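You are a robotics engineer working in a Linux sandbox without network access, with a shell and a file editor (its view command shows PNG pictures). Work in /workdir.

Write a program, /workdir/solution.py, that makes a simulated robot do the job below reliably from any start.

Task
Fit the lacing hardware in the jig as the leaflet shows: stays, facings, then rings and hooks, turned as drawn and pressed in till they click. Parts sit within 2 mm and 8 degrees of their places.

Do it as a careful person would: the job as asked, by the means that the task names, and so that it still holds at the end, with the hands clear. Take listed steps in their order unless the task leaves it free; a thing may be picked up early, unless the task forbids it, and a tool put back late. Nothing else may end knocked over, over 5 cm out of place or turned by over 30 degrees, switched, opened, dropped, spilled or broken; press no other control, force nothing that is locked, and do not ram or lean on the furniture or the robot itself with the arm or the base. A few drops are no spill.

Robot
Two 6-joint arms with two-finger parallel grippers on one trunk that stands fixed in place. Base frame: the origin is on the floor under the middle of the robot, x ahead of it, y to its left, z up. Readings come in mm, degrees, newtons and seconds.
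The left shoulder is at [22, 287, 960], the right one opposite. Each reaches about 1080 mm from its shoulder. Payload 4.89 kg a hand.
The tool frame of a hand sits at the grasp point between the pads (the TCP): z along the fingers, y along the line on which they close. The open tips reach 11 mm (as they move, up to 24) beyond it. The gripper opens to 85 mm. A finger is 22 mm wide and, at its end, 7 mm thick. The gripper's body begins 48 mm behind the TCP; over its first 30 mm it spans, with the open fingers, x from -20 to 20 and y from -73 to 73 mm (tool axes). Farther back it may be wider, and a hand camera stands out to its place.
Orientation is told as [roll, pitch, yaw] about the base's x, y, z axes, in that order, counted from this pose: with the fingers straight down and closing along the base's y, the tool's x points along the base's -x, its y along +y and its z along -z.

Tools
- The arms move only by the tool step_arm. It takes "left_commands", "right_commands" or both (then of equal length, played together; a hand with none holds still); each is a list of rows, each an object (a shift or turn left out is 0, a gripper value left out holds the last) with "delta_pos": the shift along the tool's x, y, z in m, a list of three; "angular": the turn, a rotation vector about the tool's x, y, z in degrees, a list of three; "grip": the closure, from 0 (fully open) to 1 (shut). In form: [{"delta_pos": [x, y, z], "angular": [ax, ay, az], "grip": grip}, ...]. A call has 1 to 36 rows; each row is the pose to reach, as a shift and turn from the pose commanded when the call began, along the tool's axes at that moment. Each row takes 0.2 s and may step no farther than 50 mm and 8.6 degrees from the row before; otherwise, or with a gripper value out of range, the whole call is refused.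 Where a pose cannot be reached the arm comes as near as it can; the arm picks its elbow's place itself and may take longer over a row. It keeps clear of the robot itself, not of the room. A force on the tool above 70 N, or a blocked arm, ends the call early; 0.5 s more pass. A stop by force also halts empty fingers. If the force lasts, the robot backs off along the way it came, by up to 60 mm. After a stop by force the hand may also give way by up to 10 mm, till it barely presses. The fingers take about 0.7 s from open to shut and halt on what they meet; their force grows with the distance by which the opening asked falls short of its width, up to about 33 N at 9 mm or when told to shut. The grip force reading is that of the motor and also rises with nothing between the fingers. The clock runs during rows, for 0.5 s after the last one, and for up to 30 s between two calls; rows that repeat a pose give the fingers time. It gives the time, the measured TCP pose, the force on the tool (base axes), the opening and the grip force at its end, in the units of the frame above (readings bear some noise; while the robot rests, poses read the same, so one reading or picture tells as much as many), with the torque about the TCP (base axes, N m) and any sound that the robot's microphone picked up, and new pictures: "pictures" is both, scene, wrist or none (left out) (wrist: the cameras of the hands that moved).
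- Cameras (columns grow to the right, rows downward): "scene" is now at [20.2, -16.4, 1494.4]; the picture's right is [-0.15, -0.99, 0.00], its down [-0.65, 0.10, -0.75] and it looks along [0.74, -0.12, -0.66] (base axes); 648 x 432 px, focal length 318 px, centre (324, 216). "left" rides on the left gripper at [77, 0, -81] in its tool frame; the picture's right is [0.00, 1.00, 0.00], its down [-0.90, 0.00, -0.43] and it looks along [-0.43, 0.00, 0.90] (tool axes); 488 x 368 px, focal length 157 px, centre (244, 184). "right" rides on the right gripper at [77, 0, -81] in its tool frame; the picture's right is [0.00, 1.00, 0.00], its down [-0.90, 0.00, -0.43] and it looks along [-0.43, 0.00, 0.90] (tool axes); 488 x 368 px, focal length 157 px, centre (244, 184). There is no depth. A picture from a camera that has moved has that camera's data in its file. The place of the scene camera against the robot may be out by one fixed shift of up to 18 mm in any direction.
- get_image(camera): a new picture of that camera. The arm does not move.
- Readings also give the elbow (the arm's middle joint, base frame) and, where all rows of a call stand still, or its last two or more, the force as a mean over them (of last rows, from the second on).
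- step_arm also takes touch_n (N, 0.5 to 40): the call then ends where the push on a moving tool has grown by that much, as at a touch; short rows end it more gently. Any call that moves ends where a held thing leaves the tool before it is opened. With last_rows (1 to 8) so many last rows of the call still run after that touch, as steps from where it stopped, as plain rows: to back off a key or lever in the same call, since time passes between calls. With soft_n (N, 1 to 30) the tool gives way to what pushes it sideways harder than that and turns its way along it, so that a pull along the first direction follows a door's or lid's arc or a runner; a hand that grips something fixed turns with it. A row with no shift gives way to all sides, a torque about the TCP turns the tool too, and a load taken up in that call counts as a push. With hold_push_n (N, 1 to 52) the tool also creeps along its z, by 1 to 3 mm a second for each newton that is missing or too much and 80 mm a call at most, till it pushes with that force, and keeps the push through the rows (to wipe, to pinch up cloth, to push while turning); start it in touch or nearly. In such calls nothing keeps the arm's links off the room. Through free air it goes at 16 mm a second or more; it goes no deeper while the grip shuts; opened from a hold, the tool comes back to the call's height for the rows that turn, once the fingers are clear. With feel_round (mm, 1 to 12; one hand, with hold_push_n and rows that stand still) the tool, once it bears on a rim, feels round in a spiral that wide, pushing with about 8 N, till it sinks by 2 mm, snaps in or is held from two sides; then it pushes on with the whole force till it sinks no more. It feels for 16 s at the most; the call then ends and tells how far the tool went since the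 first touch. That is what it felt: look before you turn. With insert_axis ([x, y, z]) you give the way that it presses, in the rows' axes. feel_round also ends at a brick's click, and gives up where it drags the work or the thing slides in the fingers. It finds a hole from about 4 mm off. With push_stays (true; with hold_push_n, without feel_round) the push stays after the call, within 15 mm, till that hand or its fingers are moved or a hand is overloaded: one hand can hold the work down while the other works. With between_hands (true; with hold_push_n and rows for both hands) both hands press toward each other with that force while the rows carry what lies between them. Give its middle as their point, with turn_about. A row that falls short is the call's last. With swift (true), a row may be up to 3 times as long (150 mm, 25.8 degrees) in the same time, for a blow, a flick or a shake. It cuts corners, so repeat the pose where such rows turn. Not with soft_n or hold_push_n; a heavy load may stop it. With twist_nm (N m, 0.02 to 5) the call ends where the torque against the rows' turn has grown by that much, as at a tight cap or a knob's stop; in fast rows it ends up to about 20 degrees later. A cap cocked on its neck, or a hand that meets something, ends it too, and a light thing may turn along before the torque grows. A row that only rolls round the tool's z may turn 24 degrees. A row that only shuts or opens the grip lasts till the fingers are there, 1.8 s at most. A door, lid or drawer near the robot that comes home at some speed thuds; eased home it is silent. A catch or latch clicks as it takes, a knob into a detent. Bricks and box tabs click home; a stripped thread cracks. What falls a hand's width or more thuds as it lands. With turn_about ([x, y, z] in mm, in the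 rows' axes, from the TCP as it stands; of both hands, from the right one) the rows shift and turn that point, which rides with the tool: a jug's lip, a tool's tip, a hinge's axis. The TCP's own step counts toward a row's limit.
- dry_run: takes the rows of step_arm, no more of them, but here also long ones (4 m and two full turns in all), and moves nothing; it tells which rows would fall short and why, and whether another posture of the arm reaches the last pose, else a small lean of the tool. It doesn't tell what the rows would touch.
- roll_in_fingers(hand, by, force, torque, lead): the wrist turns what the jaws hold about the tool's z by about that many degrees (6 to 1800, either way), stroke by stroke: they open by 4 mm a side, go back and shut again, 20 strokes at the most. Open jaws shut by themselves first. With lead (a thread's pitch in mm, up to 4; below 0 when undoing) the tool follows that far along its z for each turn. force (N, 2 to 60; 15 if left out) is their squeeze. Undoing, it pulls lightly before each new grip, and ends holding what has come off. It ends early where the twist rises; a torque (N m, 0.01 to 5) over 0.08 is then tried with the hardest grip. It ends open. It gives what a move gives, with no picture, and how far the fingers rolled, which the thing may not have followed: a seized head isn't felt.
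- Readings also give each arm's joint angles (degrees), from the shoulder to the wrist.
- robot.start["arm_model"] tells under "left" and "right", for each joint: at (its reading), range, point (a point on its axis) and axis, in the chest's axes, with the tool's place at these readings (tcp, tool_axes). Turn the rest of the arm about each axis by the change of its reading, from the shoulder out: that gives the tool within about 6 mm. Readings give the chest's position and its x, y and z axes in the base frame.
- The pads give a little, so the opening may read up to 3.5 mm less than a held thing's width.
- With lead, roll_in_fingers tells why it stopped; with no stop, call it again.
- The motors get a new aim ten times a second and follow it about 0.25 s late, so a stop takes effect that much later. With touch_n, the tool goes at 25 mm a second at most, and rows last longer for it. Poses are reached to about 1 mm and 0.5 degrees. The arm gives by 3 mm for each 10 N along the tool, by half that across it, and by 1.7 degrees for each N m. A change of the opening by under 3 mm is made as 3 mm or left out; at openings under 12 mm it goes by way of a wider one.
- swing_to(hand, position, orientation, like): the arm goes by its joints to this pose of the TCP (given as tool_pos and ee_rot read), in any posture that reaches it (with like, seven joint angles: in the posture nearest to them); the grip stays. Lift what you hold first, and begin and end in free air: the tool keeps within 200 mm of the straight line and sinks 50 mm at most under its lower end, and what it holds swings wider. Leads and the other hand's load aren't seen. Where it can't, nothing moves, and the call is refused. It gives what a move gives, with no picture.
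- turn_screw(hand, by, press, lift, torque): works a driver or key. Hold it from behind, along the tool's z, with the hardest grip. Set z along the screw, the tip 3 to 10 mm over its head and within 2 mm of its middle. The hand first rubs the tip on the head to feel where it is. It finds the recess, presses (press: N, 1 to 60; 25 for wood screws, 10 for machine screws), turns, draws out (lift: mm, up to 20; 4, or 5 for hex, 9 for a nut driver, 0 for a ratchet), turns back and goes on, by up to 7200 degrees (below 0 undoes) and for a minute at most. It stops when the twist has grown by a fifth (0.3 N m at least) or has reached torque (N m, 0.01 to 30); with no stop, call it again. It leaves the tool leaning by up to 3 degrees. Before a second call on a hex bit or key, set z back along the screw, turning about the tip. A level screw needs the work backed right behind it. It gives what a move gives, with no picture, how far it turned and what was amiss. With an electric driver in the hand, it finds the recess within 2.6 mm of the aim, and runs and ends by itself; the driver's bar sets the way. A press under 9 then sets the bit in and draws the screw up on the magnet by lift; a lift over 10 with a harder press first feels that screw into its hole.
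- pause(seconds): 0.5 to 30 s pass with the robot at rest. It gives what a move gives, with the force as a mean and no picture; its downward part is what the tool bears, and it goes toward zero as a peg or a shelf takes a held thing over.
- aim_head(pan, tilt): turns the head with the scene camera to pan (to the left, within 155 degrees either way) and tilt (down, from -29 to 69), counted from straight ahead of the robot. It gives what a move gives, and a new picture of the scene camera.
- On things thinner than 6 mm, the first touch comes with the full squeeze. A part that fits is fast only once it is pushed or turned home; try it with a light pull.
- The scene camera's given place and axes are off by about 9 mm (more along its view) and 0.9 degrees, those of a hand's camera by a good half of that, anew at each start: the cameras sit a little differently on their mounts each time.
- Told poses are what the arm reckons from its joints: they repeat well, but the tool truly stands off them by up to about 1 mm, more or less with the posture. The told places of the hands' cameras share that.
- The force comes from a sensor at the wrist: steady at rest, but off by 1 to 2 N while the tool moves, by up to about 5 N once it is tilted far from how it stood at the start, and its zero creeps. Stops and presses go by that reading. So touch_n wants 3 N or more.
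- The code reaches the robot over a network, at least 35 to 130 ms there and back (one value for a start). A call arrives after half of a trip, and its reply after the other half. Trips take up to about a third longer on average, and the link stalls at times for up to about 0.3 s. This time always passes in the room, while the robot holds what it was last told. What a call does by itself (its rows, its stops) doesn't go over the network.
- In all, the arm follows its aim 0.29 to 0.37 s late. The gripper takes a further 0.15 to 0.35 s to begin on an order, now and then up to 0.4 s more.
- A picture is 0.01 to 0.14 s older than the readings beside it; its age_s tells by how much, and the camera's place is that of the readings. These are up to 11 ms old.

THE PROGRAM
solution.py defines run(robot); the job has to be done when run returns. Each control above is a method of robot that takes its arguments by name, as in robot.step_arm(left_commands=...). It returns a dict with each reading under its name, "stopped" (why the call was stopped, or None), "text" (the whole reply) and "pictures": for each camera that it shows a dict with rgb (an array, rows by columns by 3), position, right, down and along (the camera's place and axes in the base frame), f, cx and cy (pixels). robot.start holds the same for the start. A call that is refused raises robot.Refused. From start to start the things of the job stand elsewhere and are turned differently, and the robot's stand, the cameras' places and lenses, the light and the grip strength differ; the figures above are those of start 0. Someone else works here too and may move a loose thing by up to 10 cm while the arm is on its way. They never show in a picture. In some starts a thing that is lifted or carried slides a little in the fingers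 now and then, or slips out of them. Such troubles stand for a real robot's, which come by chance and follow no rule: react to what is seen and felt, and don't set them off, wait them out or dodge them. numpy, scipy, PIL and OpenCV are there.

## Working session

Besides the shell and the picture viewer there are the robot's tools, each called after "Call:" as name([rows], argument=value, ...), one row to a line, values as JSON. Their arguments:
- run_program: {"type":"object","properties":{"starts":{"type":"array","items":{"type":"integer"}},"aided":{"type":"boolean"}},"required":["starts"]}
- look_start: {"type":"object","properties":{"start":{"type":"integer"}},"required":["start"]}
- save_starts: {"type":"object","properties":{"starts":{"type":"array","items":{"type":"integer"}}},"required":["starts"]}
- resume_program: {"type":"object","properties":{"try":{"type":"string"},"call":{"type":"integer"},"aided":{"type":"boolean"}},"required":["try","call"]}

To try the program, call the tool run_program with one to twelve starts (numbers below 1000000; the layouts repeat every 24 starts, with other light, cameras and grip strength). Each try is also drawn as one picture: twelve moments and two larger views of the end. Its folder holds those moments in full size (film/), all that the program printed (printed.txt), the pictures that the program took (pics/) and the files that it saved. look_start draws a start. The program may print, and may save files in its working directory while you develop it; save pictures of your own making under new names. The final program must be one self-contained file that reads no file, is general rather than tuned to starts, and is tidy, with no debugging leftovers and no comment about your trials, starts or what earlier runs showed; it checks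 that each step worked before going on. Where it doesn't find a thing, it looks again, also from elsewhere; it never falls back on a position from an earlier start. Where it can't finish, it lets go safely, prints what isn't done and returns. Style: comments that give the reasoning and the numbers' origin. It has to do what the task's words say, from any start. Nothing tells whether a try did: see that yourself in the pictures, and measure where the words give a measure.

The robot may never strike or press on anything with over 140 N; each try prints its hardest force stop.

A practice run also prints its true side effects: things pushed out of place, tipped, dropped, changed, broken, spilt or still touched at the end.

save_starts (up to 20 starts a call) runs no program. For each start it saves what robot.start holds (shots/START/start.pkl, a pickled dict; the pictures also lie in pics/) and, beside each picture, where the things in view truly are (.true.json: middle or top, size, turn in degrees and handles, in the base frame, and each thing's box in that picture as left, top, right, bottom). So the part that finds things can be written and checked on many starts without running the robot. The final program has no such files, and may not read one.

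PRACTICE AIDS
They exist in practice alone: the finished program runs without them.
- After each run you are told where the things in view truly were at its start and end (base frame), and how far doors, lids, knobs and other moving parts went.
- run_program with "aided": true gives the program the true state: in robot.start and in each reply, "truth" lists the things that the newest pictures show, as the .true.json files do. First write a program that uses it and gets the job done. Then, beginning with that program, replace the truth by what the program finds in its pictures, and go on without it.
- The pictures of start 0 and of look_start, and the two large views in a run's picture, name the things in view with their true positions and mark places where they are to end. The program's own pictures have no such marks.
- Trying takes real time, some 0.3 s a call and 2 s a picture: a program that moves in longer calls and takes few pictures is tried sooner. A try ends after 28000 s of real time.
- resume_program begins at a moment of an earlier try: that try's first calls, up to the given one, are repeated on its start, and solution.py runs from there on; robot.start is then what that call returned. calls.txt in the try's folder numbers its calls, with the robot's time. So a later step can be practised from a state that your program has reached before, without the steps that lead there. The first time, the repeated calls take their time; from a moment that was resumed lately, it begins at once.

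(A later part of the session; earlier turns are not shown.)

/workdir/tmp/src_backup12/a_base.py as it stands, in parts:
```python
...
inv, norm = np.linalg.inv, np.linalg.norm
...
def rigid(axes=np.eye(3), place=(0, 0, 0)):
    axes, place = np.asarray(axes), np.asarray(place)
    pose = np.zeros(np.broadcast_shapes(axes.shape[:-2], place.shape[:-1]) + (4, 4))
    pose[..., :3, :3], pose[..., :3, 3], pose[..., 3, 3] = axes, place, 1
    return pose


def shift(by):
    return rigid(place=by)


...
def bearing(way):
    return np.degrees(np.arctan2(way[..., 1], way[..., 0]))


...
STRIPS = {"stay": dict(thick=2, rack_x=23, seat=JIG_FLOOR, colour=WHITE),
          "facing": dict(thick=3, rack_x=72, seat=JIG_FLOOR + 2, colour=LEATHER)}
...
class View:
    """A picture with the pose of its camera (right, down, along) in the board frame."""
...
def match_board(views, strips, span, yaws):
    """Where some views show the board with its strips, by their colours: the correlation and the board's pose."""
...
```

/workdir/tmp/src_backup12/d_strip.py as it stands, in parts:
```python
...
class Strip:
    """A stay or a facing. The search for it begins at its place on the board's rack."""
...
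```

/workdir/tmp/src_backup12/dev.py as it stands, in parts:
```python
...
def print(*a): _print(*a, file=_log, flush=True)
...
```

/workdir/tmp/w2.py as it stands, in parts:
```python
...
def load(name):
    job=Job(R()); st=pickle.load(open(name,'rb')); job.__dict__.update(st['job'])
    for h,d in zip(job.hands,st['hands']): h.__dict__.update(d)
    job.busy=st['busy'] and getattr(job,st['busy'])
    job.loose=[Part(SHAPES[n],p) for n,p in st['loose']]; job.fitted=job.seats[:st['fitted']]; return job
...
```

View /workdir/tmp/v.png

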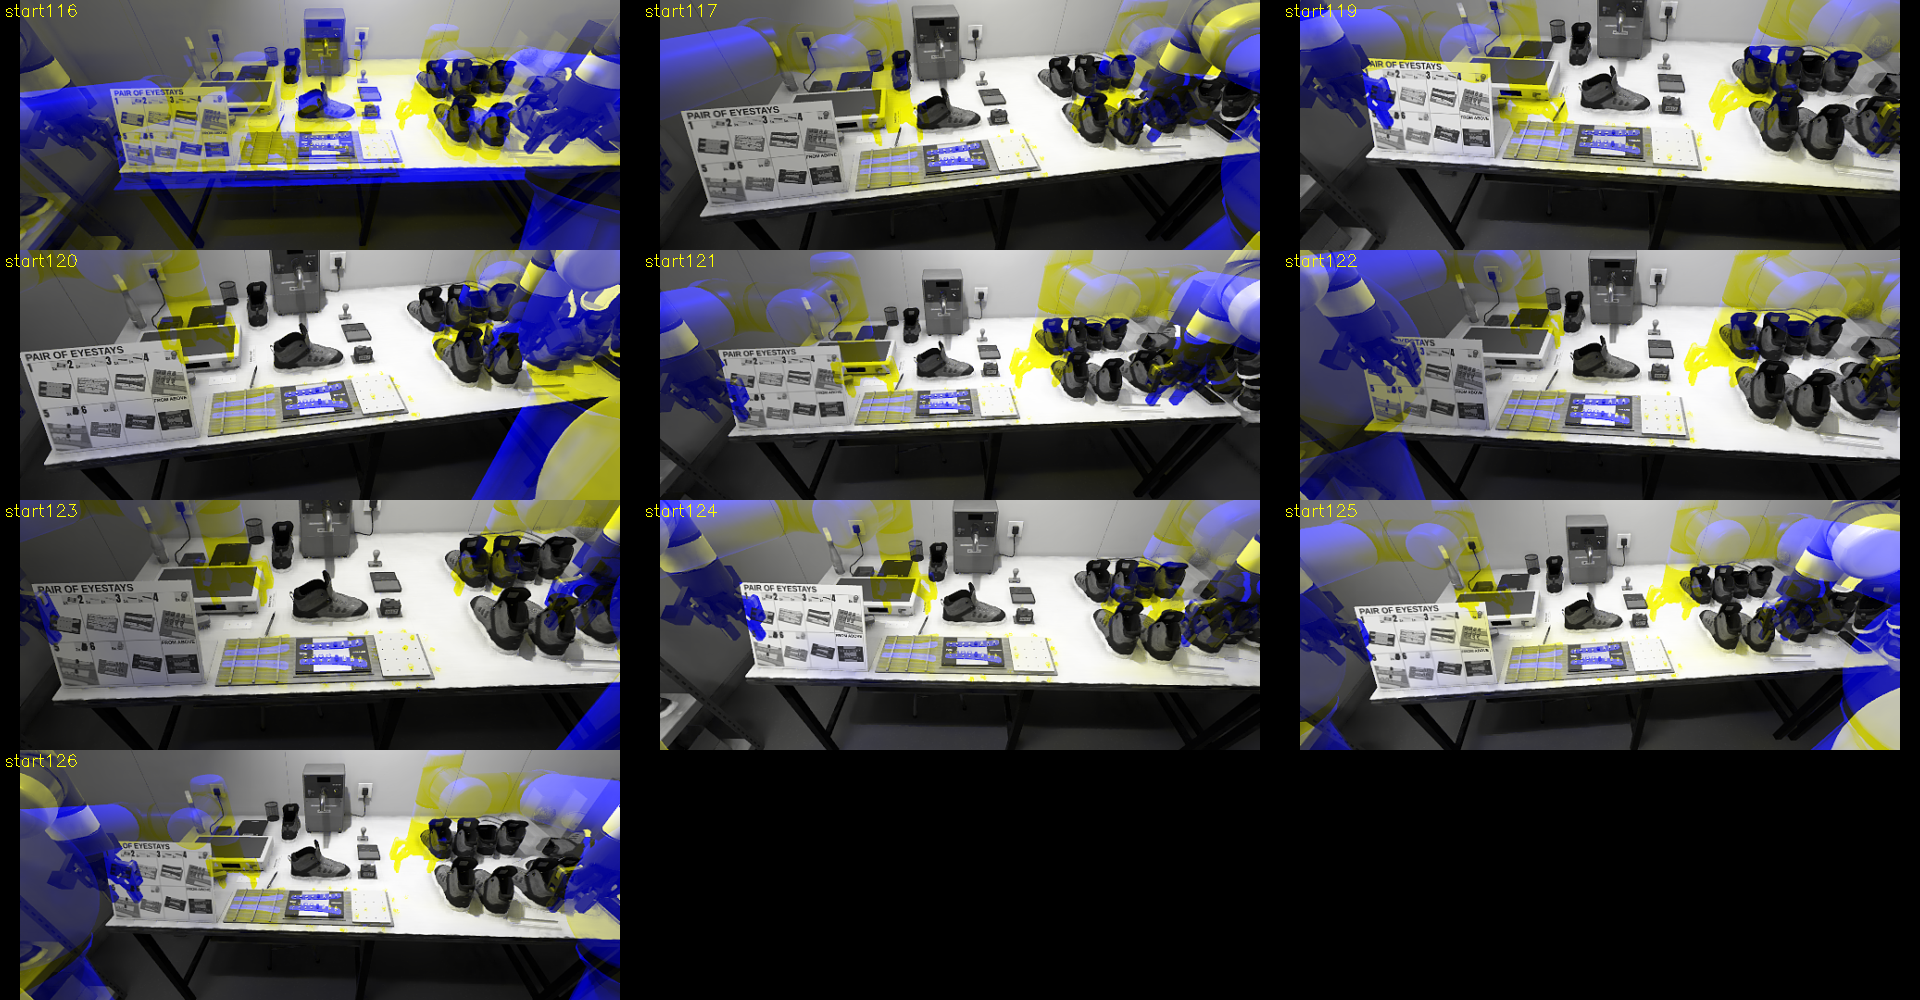

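```bash
cd /workdir && ls runs/041_start116/pics | head -5; head -6 runs/041_start116/calls.txt; ls shots | tr '\n' ' '; grep -n "def match_board" -A42 src/*.py | cut -d- -f3- | head -70
python3 - <<'E'
import cv2,glob,numpy as np
fs=sorted(glob.glob('/workdir/runs/041_start116/pics/*scene.png')); print(fs)
cv2.imwrite('/workdir/tmp/v.png',np.hstack([cv2.resize(cv2.imread(f),None,fx=1.4,fy=1.4) for f in fs]))
E
```

```text
000_left.json
000_left.png
000_right.json
000_right.png
000_scene.json
1 1.5 s aim_head
2 5.4 s step_arm
3 8.5 s step_arm
4 11.0 s step_arm
5 13.9 s step_arm
6 17.8 s step_arm
0 1 10 11 124 2 24 25 3 4 48 5 6 7 8 9 src/a_base.py:284:def match_board(views, strips, span, yaws):
    """Where some views show the board with its strips, by their colours: the correlation and the board's pose."""
    cell = 4

    def pattern(rgb):  # brightness and warmth, less what changes slowly with the light
        both = np.dstack([rgb.mean(2), 2 * (rgb[..., 0] - rgb[..., 2])]).astype(np.float32)
        return cv2.GaussianBlur(both, (0, 0), 1) - cv2.GaussianBlur(both, (0, 0), 6)

    xs, ys = np.arange(-120, 121, cell), np.arange(-320, 371, cell)
    drawn = np.zeros((len(xs), len(ys), 3), np.float32)
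    for x0, x1, y0, y1, _, colour in FIXTURES:
        drawn[np.ix_((xs > x0) & (xs < x1), (ys > y0) & (ys < y1))] = colour
    pockets = [(carry(strip.seat, strip.corners), STEEL) for strip in strips]
    for corners, colour in pockets + [(carry(strip.pose, strip.corners), strip.colour) for strip in strips]:
        cv2.fillPoly(drawn, [np.rint((corners[:, 1::-1] - (ys[0], xs[0])) / cell).astype(np.int32)], colour)
    steps = np.arange(-span, span + 1, cell)
    wide = plane(np.arange(xs[0] - span, xs[-1] + span + 1, cell),
                 np.arange(ys[0] - span, ys[-1] + span + 1, cell), TRAY_TOP)
    best = -1, None
    for yaw in yaws:
        points = carry(turn(Z * yaw), wide)
        shown = np.array([view.shows(points)[..., None] for view in views])
        seen = (shown * [pattern(view.sample(points)) for view in views]).sum(0) / np.float32(shown.sum(0).clip(1))
        fit = cv2.matchTemplate(seen, pattern(drawn), cv2.TM_CCORR_NORMED)
        i, j = np.unravel_index(fit.argmax(), fit.shape)
        if fit[i, j] > best[0]:
            best = fit[i, j], turn(Z * yaw) @ shift((steps[i], steps[j], 0))
    return best


def darkness(seen, cell):
    """How much darker each spot of a top view is than all of the ring round it."""
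    soft = cv2.GaussianBlur(seen, (0, 0), .5 / cell)
    steps = np.rint(heading(np.arange(0, 360, 30))[:, :2] * HOLE_RIM / cell).astype(int)
    around = np.min([np.roll(soft, step, (0, 1)) for step in steps], 0)
    return 1 - (soft + 1) / (around + 1), around


def find_holes(view, holes, reach):
    """Looks for each hole within reach (mm) of its place; gives indices and pixels."""
    cell = .25
    steps = np.arange(-reach - 5, reach + 5.01, cell)
    patch, grey = plane(steps, steps, 0), view.rgb.astype(np.float32).mean(2)
['/workdir/runs/041_start116/pics/000_scene.png', '/workdir/runs/041_start116/pics/001_scene.png']
```

View /workdir/tmp/v.png

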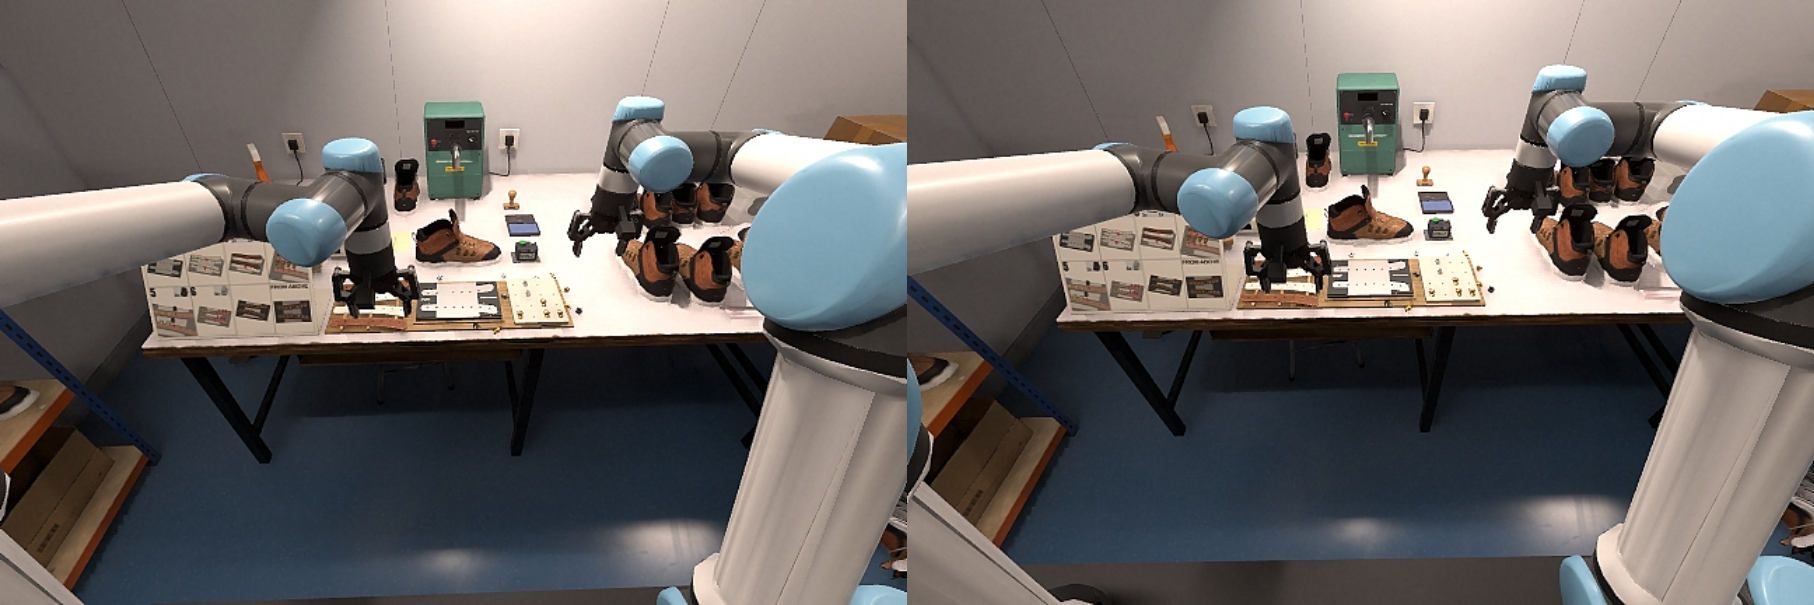

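Call:
save_starts(starts=[116,140,164,188,212,236,200,201,202,203,204,205,206,207,208,209,210,211,213,214])

```text
shots/116: start.pkl, pics/000_scene.true.json, pics/000_right.true.json, pics/000_left.true.json
shots/140: start.pkl, pics/000_scene.true.json, pics/000_right.true.json, pics/000_left.true.json
shots/164: start.pkl, pics/000_scene.true.json, pics/000_right.true.json, pics/000_left.true.json
shots/188: start.pkl, pics/000_scene.true.json, pics/000_right.true.json, pics/000_left.true.json
shots/212: start.pkl, pics/000_scene.true.json, pics/000_right.true.json, pics/000_left.true.json
shots/236: start.pkl, pics/000_scene.true.json, pics/000_right.true.json, pics/000_left.true.json
shots/200: start.pkl, pics/000_scene.true.json, pics/000_right.true.json, pics/000_left.true.json
shots/201: start.pkl, pics/000_scene.true.json, pics/000_right.true.json, pics/000_left.true.json
shots/202: start.pkl, pics/000_scene.true.json, pics/000_right.true.json, pics/000_left.true.json
shots/203: start.pkl, pics/000_scene.true.json, pics/000_right.true.json, pics/000_left.true.json
shots/204: start.pkl, pics/000_scene.true.json, pics/000_right.true.json, pics/000_left.true.json
shots/205: start.pkl, pics/000_scene.true.json, pics/000_right.true.json, pics/000_left.true.json
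shots/206: start.pkl, pics/000_scene.true.json, pics/000_right.true.json, pics/000_left.true.json
shots/207: start.pkl, pics/000_scene.true.json, pics/000_right.true.json, pics/000_left.true.json
shots/208: start.pkl, pics/000_scene.true.json, pics/000_right.true.json, pics/000_left.true.json
shots/209: start.pkl, pics/000_scene.true.json, pics/000_right.true.json, pics/000_left.true.json
shots/210: start.pkl, pics/000_scene.true.json, pics/000_right.true.json, pics/000_left.true.json
shots/211: start.pkl, pics/000_scene.true.json, pics/000_right.true.json, pics/000_left.true.json
shots/213: start.pkl, pics/000_scene.true.json, pics/000_right.true.json, pics/000_left.true.json
shots/214: start.pkl, pics/000_scene.true.json, pics/000_right.true.json, pics/000_left.true.json
```

Call:
save_starts(starts=[215,216,217,218,219,220,221,222,223,260,284,308,332,356,380,224,225,226,227,228])

```text
shots/215: start.pkl, pics/000_scene.true.json, pics/000_right.true.json, pics/000_left.true.json
shots/216: start.pkl, pics/000_scene.true.json, pics/000_right.true.json, pics/000_left.true.json
shots/217: start.pkl, pics/000_scene.true.json, pics/000_right.true.json, pics/000_left.true.json
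shots/218: start.pkl, pics/000_scene.true.json, pics/000_right.true.json, pics/000_left.true.json
shots/219: start.pkl, pics/000_scene.true.json, pics/000_right.true.json, pics/000_left.true.json
shots/220: start.pkl, pics/000_scene.true.json, pics/000_right.true.json, pics/000_left.true.json
shots/221: start.pkl, pics/000_scene.true.json, pics/000_right.true.json, pics/000_left.true.json
shots/222: start.pkl, pics/000_scene.true.json, pics/000_right.true.json, pics/000_left.true.json
shots/223: start.pkl, pics/000_scene.true.json, pics/000_right.true.json, pics/000_left.true.json
shots/260: start.pkl, pics/000_scene.true.json, pics/000_right.true.json, pics/000_left.true.json
shots/284: start.pkl, pics/000_scene.true.json, pics/000_right.true.json, pics/000_left.true.json
shots/308: start.pkl, pics/000_scene.true.json, pics/000_right.true.json, pics/000_left.true.json
shots/332: start.pkl, pics/000_scene.true.json, pics/000_right.true.json, pics/000_left.true.json
shots/356: start.pkl, pics/000_scene.true.json, pics/000_right.true.json, pics/000_left.true.json
shots/380: start.pkl, pics/000_scene.true.json, pics/000_right.true.json, pics/000_left.true.json
shots/224: start.pkl, pics/000_scene.true.json, pics/000_right.true.json, pics/000_left.true.json
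shots/225: start.pkl, pics/000_scene.true.json, pics/000_right.true.json, pics/000_left.true.json
shots/226: start.pkl, pics/000_scene.true.json, pics/000_right.true.json, pics/000_left.true.json
shots/227: start.pkl, pics/000_scene.true.json, pics/000_right.true.json, pics/000_left.true.json
shots/228: start.pkl, pics/000_scene.true.json, pics/000_right.true.json, pics/000_left.true.json
```

```bash
cd /workdir && cat > tmp/u8.py <<'E'
from off import *
import json,os
strips=[Strip(kind, side) for kind in STRIPS for side in (-1, 1)]
def test(f):
    d=json.load(open(f)); d['rgb']=cv2.imread(f[:-4]+'png')[:,:,::-1].copy()
    camera = rigid(np.stack([d[k] for k in ("right", "down", "along")], 1), d["position"])
    guess = shift((750, 0, 760))
    score, found = match_board([View(d, inv(guess) @ camera)], strips, 400, range(-30, 31, 5))
    B=guess@found
    return score,B[:3,3],bearing(B[:3,0])
if __name__=='__main__':
    rows=[]
    for f in glob.glob('shots/*/pics/000_scene.json')+glob.glob('runs/04[01]*/pics/*_scene.json'):
        s,p,y=test(f); n=int(f.split('/')[1].split('start')[-1])
        t=''
        if f.startswith('shots'):
            st=pickle.load(open(f'shots/{n}/start.pkl','rb')); t=f"L {np.round(st['left_tool_pos'])} R {np.round(st['right_tool_pos'])} {np.round(st['left_ee_rot'])}"
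        rows.append((n%24,n,round(float(s),3),p[:2].round(),round(y),t))
    for r in sorted(rows,key=lambda r:r[:3]): print(*r)
E
PYTHONPATH=$PYTHONPATH:.:tmp timeout 550 python3 tmp/u8.py; cat src/b_hand.py
```

```text
0 0 0.641 [ 738. -120.] 0 L [ 542.  143. 1012.] R [ 553. -433. 1112.] [0. 0. 0.]
0 24 0.622 [714. -96.] 0 L [ 556.   69. 1060.] R [ 588. -373. 1023.] [0. 0. 0.]
0 48 0.594 [ 746. -128.] 0 L [ 559.   40. 1076.] R [ 572. -408. 1018.] [0. 0. 0.]
0 120 0.585 [ 774. -116.] 0 
0 216 0.626 [ 742. -144.] 0 L [ 556.   75. 1088.] R [ 674. -427. 1024.] [0. 0. 0.]
1 1 0.534 [862.  20.] 0 L [ 617.  261. 1037.] R [ 632. -331. 1028.] [ 0.  0. -0.]
1 25 0.599 [834.  24.] 0 L [ 603.  213. 1116.] R [ 636. -345. 1026.] [0. 0. 0.]
1 121 0.599 [846.  20.] 0 
1 217 0.554 [818.  44.] 0 L [ 542.  145. 1059.] R [ 652. -340. 1011.] [0. 0. 0.]
2 2 0.608 [706. 108.] 0 L [ 555.  254. 1054.] R [ 570. -272. 1097.] [-0.  0.  0.]
2 122 0.648 [682.  48.] 0 
2 218 0.638 [678.  72.] 0 L [ 675.  389. 1057.] R [ 574. -220. 1091.] [0. 0. 0.]
3 3 0.665 [662. -76.] 0 L [ 554.   89. 1117.] R [ 557. -374. 1116.] [ 0. -0.  0.]
3 123 0.607 [686. -80.] 0 
3 219 0.621 [678. -72.] 0 L [ 675.  186. 1013.] R [ 534. -390. 1078.] [0. 0. 0.]
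4 4 0.628 [706. -36.] 0 L [ 552.   96. 1058.] R [ 603. -350. 1028.] [ 0.  0. -0.]
4 124 0.637 [742. -28.] 0 L [ 540.  150. 1104.] R [ 502. -366. 1102.] [0. 0. 0.]
4 124 0.637 [742. -28.] 0 
4 220 0.606 [746. -24.] 0 L [ 527.  192. 1064.] R [ 618. -395. 1083.] [0. 0. 0.]
5 5 0.62 [734. -68.] 0 L [ 539.  154. 1091.] R [ 519. -319. 1065.] [0. 0. 0.]
5 125 0.646 [738. -68.] 0 
5 221 0.621 [734. -76.] 0 L [ 525.  197. 1075.] R [ 517. -327. 1113.] [0. 0. 0.]
6 6 0.653 [758.  80.] 0 L [ 570.  251. 1110.] R [ 625. -168. 1018.] [0. 0. 0.]
6 126 0.535 [810.  56.] 0 
6 222 0.558 [778.  76.] 0 L [ 658.  349. 1077.] R [ 571. -212. 1093.] [0. 0. 0.]
7 7 0.617 [738.   0.] 0 L [ 538.  158. 1110.] R [ 517. -217. 1115.] [0. 0. 0.]
7 223 0.592 [714.  16.] 0 L [ 538.  156. 1110.] R [ 539. -267. 1110.] [0. 0. 0.]
8 8 0.559 [838.  84.] 0 L [ 605.  257. 1015.] R [ 562. -196. 1098.] [ 0.  0. -0.]
8 200 0.609 [850.  80.] 0 L [ 665.  381. 1049.] R [ 649. -165. 1045.] [ 0. -0.  0.]
8 224 0.596 [826.  44.] 0 L [ 506.  318. 1111.] R [ 664. -275. 1042.] [ 0.  0. -0.]
9 9 0.521 [838. -92.] 0 L [ 609.   70. 1014.] R [ 583. -434. 1044.] [0. 0. 0.]
9 201 0.581 [ 834. -124.] 0 L [ 548.  116. 1111.] R [ 451. -417. 1045.] [0. 0. 0.]
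9 225 0.589 [ 806. -108.] 0 L [ 557.   66. 1075.] R [ 537. -348. 1053.] [ 0. -0.  0.]
10 10 0.674 [654. -60.] 0 L [ 554.   79. 1116.] R [ 514. -357. 1057.] [0. 0. 0.]
10 202 0.638 [694. -76.] 0 L [ 558.   51. 1041.] R [ 514. -322. 1095.] [-0.  0.  0.]
10 226 0.577 [686. -76.] 0 L [ 560.   26. 1081.] R [ 625. -490. 1043.] [0. 0. 0.]
11 11 0.66 [726.  20.] 0 L [ 588.  221. 1022.] R [ 533. -172. 1099.] [0. 0. 0.]
11 203 0.639 [738.  24.] 0 L [ 691.  382. 1051.] R [ 591. -251. 1027.] [0. 0. 0.]
11 227 0.622 [730.  16.] 0 L [ 672.  300. 1074.] R [ 660. -248. 1023.] [0. 0. 0.]
12 108 0.622 [722.  20.] 0 
12 204 0.644 [706.  20.] 0 L [ 608.  260. 1079.] R [ 636. -304. 1043.] [0. 0. 0.]
12 228 0.602 [730.   4.] 0 L [ 683.  184. 1011.] R [ 512. -228. 1082.] [0. 0. 0.]
13 109 0.634 [770. 108.] 0 
13 205 0.622 [758.  96.] 0 L [ 518.  213. 1104.] R [ 626. -319. 1105.] [0. 0. 0.]
14 110 0.636 [782.  40.] 0 
14 206 0.592 [786.  12.] 0 L [ 536.  162. 1072.] R [ 607. -202. 1020.] [ 0. -0.  0.]
15 111 0.582 [846. -64.] 0 
15 207 0.605 [822. -92.] 0 L [ 545.  132. 1117.] R [ 495. -359. 1058.] [0. 0. 0.]
16 112 0.614 [750.  80.] 0 
16 208 0.547 [774.  84.] 0 L [ 540.  283. 1026.] R [ 533. -174. 1074.] [0. 0. 0.]
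17 113 0.616 [774. 104.] 0 
17 209 0.604 [794.  52.] 0 L [ 580.  390. 1071.] R [ 534. -171. 1113.] [ 0.  0. -0.]
18 114 0.549 [ 834. -120.] 0 
18 210 0.542 [ 834. -128.] 0 L [ 545.  131. 1032.] R [ 498. -427. 1068.] [0. 0. 0.]
19 115 0.669 [670. -72.] 0 
19 211 0.609 [698. -48.] 0 L [ 546.  128. 1037.] R [ 622. -334. 1071.] [0. 0. 0.]
20 116 0.415 [814. -28.] 0 L [ 545.  130. 1014.] R [ 717. -324. 1017.] [ 0. -0. -0.]
20 116 0.415 [814. -28.] 0 
20 116 0.431 [818. -28.] 0 
20 140 0.583 [842. -24.] 0 L [ 582.  226. 1112.] R [ 563. -256. 1015.] [0. 0. 0.]
20 164 0.554 [830. -32.] 0 L [ 550.  108. 1080.] R [ 540. -291. 1057.] [ 0.  0. -0.]
20 188 0.503 [850. -44.] 0 L [ 542.  143. 1086.] R [ 566. -271. 1099.] [ 0. -0.  0.]
20 212 0.564 [838. -16.] 0 L [ 614.  201. 1057.] R [ 679. -336. 1034.] [0. 0. 0.]
20 236 0.577 [834. -12.] 0 L [ 550.  110. 1066.] R [ 574. -278. 1094.] [0. 0. 0.]
20 260 0.541 [842. -32.] 0 L [ 536.  164. 1094.] R [ 651. -443. 1044.] [ 0. -0.  0.]
20 284 0.578 [834. -20.] 0 L [ 550.  109. 1077.] R [ 607. -325. 1046.] [-0. -0. -0.]
20 308 0.58 [834. -32.] 0 L [ 629.  208. 1059.] R [ 552. -383. 1045.] [0. 0. 0.]
20 332 0.538 [858. -28.] 0 L [ 548.  117. 1045.] R [ 633. -294. 1066.] [0. 0. 0.]
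20 356 0.595 [830.  12.] 0 L [ 545.  132. 1092.] R [ 496. -356. 1071.] [0. 0. 0.]
20 380 0.494 [822. -16.] 0 L [ 542.  144. 1038.] R [ 628. -326. 1046.] [-0. -0.  0.]
21 117 0.597 [ 798. -116.] 0 
21 213 0.617 [ 770. -132.] 0 L [ 557.   58. 1092.] R [ 554. -421. 1054.] [ 0.  0. -0.]
22 22 0.634 [714. -32.] 0 
22 214 0.608 [718. -16.] 0 L [ 545.  130. 1053.] R [ 570. -372. 1027.] [ 0. -0.  0.]
23 23 0.558 [778.  32.] 0 
23 119 0.465 [826.  36.] 0 
23 215 0.617 [766.  32.] 0 L [ 500.  251. 1084.] R [ 615. -324. 1102.] [ 0.  0. -0.]


# ------------------------------------------------------------------ moving and looking

FREE = 25  # gap in transit: more than the tallest loose part (21 mm) can take up
BERTH = 8  # gap to what is no part of the job: more than the arm's model is out
# A part that drops rolls by up to 25 mm. So one from the bench's edge is brought this far in before it is turned.
INLAND = BENCH_EDGE + 68


class Hand:
    """One arm. Its methods take and give poses in the board frame."""

    def __init__(self, job, name):
        self.job, self.name = job, name
        self.mirror = np.array([1, 1 if name == "left" else -1, 1])
        self.board = rigid()  # the board in the base frame, as this arm reckons it
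        self.mount = CAMERA
        self.aim = self.reading  # rows count from the commanded pose
        self.opening = 85

    def read(self, what):
        return self.job.reply[f"{self.name}_{what}"]

    @property
    def reading(self):
        roll, pitch, yaw = self.read("ee_rot")
        return shift(self.read("tool_pos")) @ turn(Z * yaw) @ turn(Y * pitch) @ turn(X * roll) @ DOWN

    @property
    def pose(self):
        return inv(self.board) @ self.aim

    @property
    def measured(self):
        return inv(self.board) @ self.reading

    def outward(self, point):
        """The compass angle from this arm's shoulder to a point."""
        way = point - carry(inv(self.board), SHOULDER * self.mirror)
        return np.degrees(np.arctan2(way[1], way[0]))

    def reaches(self, poses, slack=0):
        """Keeps off the stretched elbow (817 mm), the straight wrist and the joints' stops."""
        stretch, bend, swing, roll = posture(self.mirror, self.board @ poses)
        return ((stretch < 803 + slack) & (stretch > 250) & (bend > -50) & (bend < 255)
                & (abs(swing - 90) < 65 + slack) & (abs(roll) < 168 + slack / 3))

    def spare(self, poses, balls, margin=FREE, solids=SOLIDS, berth=BERTH):
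        """By how much balls on the tool, and the arm, miss solids beyond a margin and other work beyond a berth."""
        arm = carry(inv(self.board), arm_balls(self.mirror, self.board @ poses))
        centres = np.concatenate([carry(poses, balls[:, :3]), arm], -2)
        gaps = np.minimum(box_gap(centres, solids) - margin, other_work_gap(carry(self.job.slid, centres)) - berth)
        return (gaps - np.r_[balls[:, 3], [65] * arm.shape[-2]]).min(-1)

    def line(self, start, end, stride=45):
        """Poses from start (left out) to end, no farther apart than a row may step."""
        start, end = self.board @ start, self.board @ end
        way, turning = end[:3, 3] - start[:3, 3], turn_of(inv(start) @ end)
        roll, last_roll = posture(self.mirror, np.array([start, end]))[3]
        count = int(max(norm(way) / stride, norm(turning) / 8)) + 1
        while True:
            part = np.arange(1, count + 1)[:, None] / count
            if norm(turning) < 30 and abs(last_roll - roll) < 90:
                poses = shift(part * way) @ start @ turn(part * turning)
            else:  # the last joint cannot wrap round, so a wide turn follows its angle
                along = unit(start[:3, 2] * (1 - part) + end[:3, 2] * part)
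                poses = rolled_pose(self.mirror, start[:3, 3] + part * way, along,
                                    roll + part[:, 0] * (last_roll - roll))
            steps = inv(np.concatenate([[start], poses[:-1]])) @ poses
            if norm(turn_of(steps), axis=1).max() < 8.4:
                return list(inv(self.board) @ poses)
            count += 1

    def play(self, poses, again=True, **options):
        """Runs through poses; tells whether the call was ended early by a touch."""
        feeling = "touch_n" in options or "hold_push_n" in options
        for start in range(0, len(poses), 36):
            aims = self.board @ np.array(poses[start:start + 36])
            rows = [{"delta_pos": list(step[:3, 3] / 1000), "angular": list(turn_of(step)),
                     "grip": 1 - self.opening / 85} for step in inv(self.aim) @ aims]
            last = start + 36 >= len(poses)
            given = {key: value for key, value in options.items() if last or key != "pictures"}
            try:
                self.job.reply = self.job.robot.step_arm(**{self.name + "_commands": rows}, **given)
            except self.job.robot.Refused as refusal:
                raise Trouble(f"the {self.name} arm refused a move: {refusal}") from None
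            self.job.listen()
            stopped = self.job.reply["stopped"] or ""
            if stopped or "hold_push_n" in options:
                self.aim = self.reading
                if "left the tool" in stopped:
                    raise Trouble(f"something slipped out of the {self.name} hand")
                if not feeling:
                    raise Trouble(f"the {self.name} arm was stopped: {stopped}")
                self.aim[:3, :3] = aims[norm(aims[:, :3, 3] - self.aim[:3, 3], axis=1).argmin(), :3, :3]
                return True
            self.aim = aims[-1]
            miss = inv(self.aim) @ self.reading
            far, load = norm(miss[:3, 3]), norm(self.read("force"))
            if far < 4 + .3 * load and norm(turn_of(miss)) < 2.5:  # the arm gives by 0.3 mm a newton
                # The arm lands within 0.5 mm of its aim, by chance. A share of each
                # miss keeps our record of the aim from drifting, without chasing that.
                if load < 4 and not (feeling and far > 1.5):
                    self.aim = self.aim @ twist(.3 * np.r_[turn_of(miss), miss[:3, 3]])
                continue
            self.aim = self.reading
            if not again or far > 25:  # from farther off, the straight way may not be clear
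                raise Trouble(f"the {self.name} arm fell short of a pose")
            self.play(self.line(self.pose, inv(self.board) @ aims[-1]), False, **given)
        return False

    def move(self, *stations, stride=45, rest=0, **options):
        """Straight lines through the stations; rest rows let the arm settle."""
        poses = [self.pose]
        for station in stations:
            poses += self.line(poses[-1], station, stride)
        return self.play(poses[1:] + poses[-1:] * rest, **options)

    def lifted(self, stations, load):
        """The way through some stations with each pose lifted just enough to keep clear, or None."""
        balls, margin, solids, stride = hand_balls(self.opening, True), FREE, SOLIDS, 35
        if load is not None:  # what may slip is carried slowly, and only just over the parts that we know
            balls = np.vstack([balls, np.c_[load, np.ones(len(load))]])
            margin, solids, stride = 9, [*self.job.solids, *(part.box for part in self.job.parts)], 15
        poses = [self.pose]
        for station in stations:
            poses += self.line(poses[-1], station, stride)
        poses, rows = np.array(poses), np.arange(len(poses))
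        slope = 8 * np.maximum(abs(rows - rows[:, None]) - 1, 0)  # rise a row early: the arm cuts corners
        # From a start that is too near other work or at the end of its reach, the arm has three rows to recover.
        berth = np.minimum(self.spare(poses[0], balls, 0, [], 0) + 5 * rows[:, None], BERTH)
        for step in range(9):
            lack = -self.spare(poses, balls, margin, solids, berth)
            if lack.max() < 1:
                return poses if self.reaches(poses, 12 + 9 * (rows < 3)).all() else None
            lift = np.where(lack > 0, lack + 2 * step ** 2, 0)  # to get over a wall takes more than the lack
            poses = shift(Z * (lift - slope).max(1)[:, None]) @ poses
        return None

    def ways(self, lead, end, load):
        """Clear ways to a pose, by way of some leading stations, each with its cost.

        Where the straight way fails, or would swing a load high, the hand rolls with its fingers pointing
        down. Far out they must lean outward for that, or the hand must come nearer to the shoulder.
        """
        ends = self.board @ np.array([self.pose, *lead, end][-2:])
        out = unit((ends[:, :3, 3] - SHOULDER * self.mirror) * (1, 1, 0))
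        roll, ways = posture(self.mirror, ends)[3], []
        for lean, back in ((None, 0), (0, 0), (.5, 0), (1, 0), (.5, 120), (0, 250)):
            via = [] if lean is None else inv(self.board) @ rolled_pose(
                self.mirror, ends[:, :3, 3] - back * out, unit(lean * out - Z), roll)
            poses = self.lifted([*lead, *via, end], load)
            if poses is not None:
                ways.append((poses[:, 2, 3].max() + len(poses) / 2 + back, poses))
            if ways and load is None:
                break
        return ways

    def travel(self, end, load=None, **options):
        """Goes to a pose by a clear way; load is some points of a held thing, in the tool frame."""
        self.job.make_way_for(self)
        inward = 0 if load is None else INLAND - carry(self.pose, load)[:, 0].mean()
        for lead in [[shift(X * far) @ self.pose] for far in np.arange(inward, 20, -12)] + [[]]:
            if ways := self.ways(lead, end, load):
                poses = min(ways, key=first)[1]
                self.move(poses[0], *poses, end, **options)
                return
        raise Trouble(f"the {self.name} arm finds no clear way")

    def creep(self, end, touch=4):
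        """A slow move that ends at a touch, slowest toward its end. It also lands more truly than a fast one."""
        back, left = self.pose[:3, 3] - end[:3, 3], [0, 0]
        while left[-1] < norm(back):
            left.append(left[-1] + np.clip(left[-1] / 3, .5, 2))
        return self.play([shift(unit(back) * far) @ end for far in left[-2::-1]], touch_n=touch)

    def press(self, force, rows=2, **options):
        """Presses down with a force: plumb while it feels round, else along the fingers."""
        if options:
            options["insert_axis"] = list(-self.pose[2, :3])
        self.play([self.pose] * rows, hold_push_n=force, **options)

    def gap_to(self, pose):
        return norm(self.measured[:3, 3] - pose[:3, 3])

    def grip(self, width, **options):
        """Opens or shuts the fingers where they are; gives the opening that they reach."""
        self.opening = width
        self.play([self.pose], **options)
        return self.read("width")

    def pinch(self):
        """Takes hold of a small part; gives the opening.

        The full squeeze twists it into a steady hold while it still lies on the ground. Then the grip eases to
        4 mm less than the part (15 N), for under the full 33 N a part that slides shoots across the bench.
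        """
        return self.grip(max(self.grip(0) - 4, 0))

    def holds_something(self):
        return self.read("width") > self.opening + 1.2

    def view(self):
        """The picture that came with the last reply."""
        return View(self.job.reply["pictures"][self.name], self.measured @ self.mount, self.measured)

    def look(self, pose=None):
        if pose is None:
            self.play([self.pose], pictures="wrist")
        else:
            self.travel(pose, rest=2, pictures="wrist")
        return self.view()

    def lookouts(self, target, distance, spots):
        """Free poses from which the camera has the target in sight at one of the spots."""
        out = self.outward(target)
        leans = [(0, 0)] + [(lean, side) for lean in (18, 35) for side in (0, -55, 55, -110, 110)] + [(50, 0)]
        tools = np.array([turn(-lean * heading(out + side + 90)) @ turn(Z * (out + spin)) @ DOWN
                          for lean, side in leans for spin in (0, -45, 45, -90, 90, -135, 135)])
        cameras = tools @ self.mount
        rays = carry(rigid(cameras[:, :3, :3]), unit(np.array(spots, float)))
        reach = distance * np.array([1, 1.2, 1.45, 1.75, 2.2])[:, None, None, None]
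        eyes = target - reach * rays
        poses = (shift(eyes - cameras[:, None, :3, 3]) @ tools[:, None]).reshape(-1, 4, 4)
        eyes = eyes.reshape(-1, 3)
        good = self.reaches(poses) & (angle(eyes - target, Z) < 56)
        poses, eyes = poses[good], eyes[good]
        sight = target + unit(eyes - target)[:, None] * np.arange(4, 64, 4)[:, None]
        good = (self.spare(poses, hand_balls(self.opening, True)) > 0) & (box_gap(sight, SOLIDS).min(1) > 2)
        return poses[good], eyes[good]

    def effort(self, poses):
        """About how many rows it takes to get to each pose."""
        roll = posture(self.mirror, self.board @ poses)[3] - posture(self.mirror, self.aim)[3]
        turning = np.hypot(roll, angle(poses[..., :3, 2], self.pose[:3, 2]))
        return np.maximum(turning / 8, norm(poses[..., :3, 3] - self.pose[:3, 3], axis=-1) / 45)

    def overhead(self, target, distance, points):
        """The handiest pose for a picture straight down on a target that shows some points, and its cost."""
        poses, eyes = self.lookouts(target, distance, [(0, -.45, 1)])
        local = carry(inv(poses @ self.mount), points)
        aside, down = np.moveaxis(local[..., :2] / local[..., 2:], -1, 0)
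        hidden = (abs(aside) > 1.45) | (down < -1.1) | (down > .07)
        costs = angle(eyes - target, Z) + norm(eyes - target, axis=1) / 3 + self.effort(poses) + 60 * hidden.mean(1)
        return (costs.min(), poses[costs.argmin()]) if len(poses) else (np.inf, None)

    def look_at(self, target, distance, others=()):
        """A close picture of a point, from as far as may be from the other views' sides."""
        spots = grid((-.8, -.4, 0, .4, .8), (-.6, -.25), [1])
        poses, eyes = self.lookouts(target, distance, spots)
        if not len(poses):
            raise Trouble(f"the {self.name} camera cannot get near")
        apart = np.min([angle(eyes - target, view.eye - target) for view in others]
                       or [60 - angle(eyes - target, Z)], 0)
        worth = np.minimum(apart, 60) - 45 * norm(eyes - target, axis=1) / distance - 1.2 * self.effort(poses)
        return self.look(poses[worth.argmax()])

    def calibrate(self, target):
        """Finds the board and the camera's true seat, from holes seen with the wrist turned about."""
        holes = np.vstack([TRAY_HOLES, jig_holes(-1, JIG_FLOOR), jig_holes(1, JIG_FLOOR)])
        out, views, self.mount = self.outward(target), [], CAMERA
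        for lean, spin, distance in ((10, 0, 220), (10, 0, 140), (45, 0, 100), (20, 45, 130), (35, 80, 110),
                                     (0, 80, 140), (0, -80, 140), (35, -80, 110)):
            poses, eyes = self.lookouts(target, distance, [(0, -.45, 1)])
            if not len(poses):
                raise Trouble(f"the {self.name} camera cannot get above the board")
            wish = turn(-lean * heading(out + 90)) @ turn(Z * (out + spin)) @ DOWN
            view = self.look(poses[(norm(turn_of(inv(wish) @ poses), axis=1)
                                    + norm(eyes - target, axis=1) / 5).argmin()])
            if not views:  # the head camera leaves the board 40 mm in doubt, more than a hole's pitch
                move = match_board([view], self.job.strips, 60, np.arange(-6, 7, 2))[1]
                self.board, view.pose = self.board @ move, inv(move) @ view.pose
            line_up(view, holes)
            views.append((view, self.reading))
            for reach in (6, 3):
                counts = self.fit_mount(views, holes, reach)
        if np.median(counts) < 5:  # most pictures show 7 to 20 holes; a false fit explains only one or two pictures
            raise Trouble(f"the {self.name} camera's pictures do not agree with the board")

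    def fit_mount(self, views, holes, reach):
        """Fits board and mount to the holes that views show; gives how many in each agree to within a pixel."""
        def misses(x):
            for view, tool in views:
                view.pose = inv(board @ twist(x[:6])) @ tool @ CAMERA @ twist(x[6:])
            return [view.pixels(holes[k]) - pixels for (view, _), (k, pixels) in zip(views, found)]

        # The board lies level; the camera sits within about 6 mm and 0.6 degrees of its told place.
        doubt = np.array([.05, .05, 5, 30, 30, 10, .6, .6, .6, 6, 6, 6])
        board = shift(self.board[:3, 3]) @ turn(Z * turn_of(self.board)[2])
        found = [find_holes(view, holes, reach) for view, _ in views]
        x = np.zeros(12)
        for scale in (2, .3):
            x = least_squares(lambda x: np.r_[np.vstack(misses(x)).ravel(), .2 * x / doubt], x,
                              loss="soft_l1", f_scale=scale).x
        self.board, self.mount = board @ twist(x[:6]), CAMERA @ twist(x[6:])
        return [(norm(miss, axis=1) < 1).sum() for miss in misses(x)]
```

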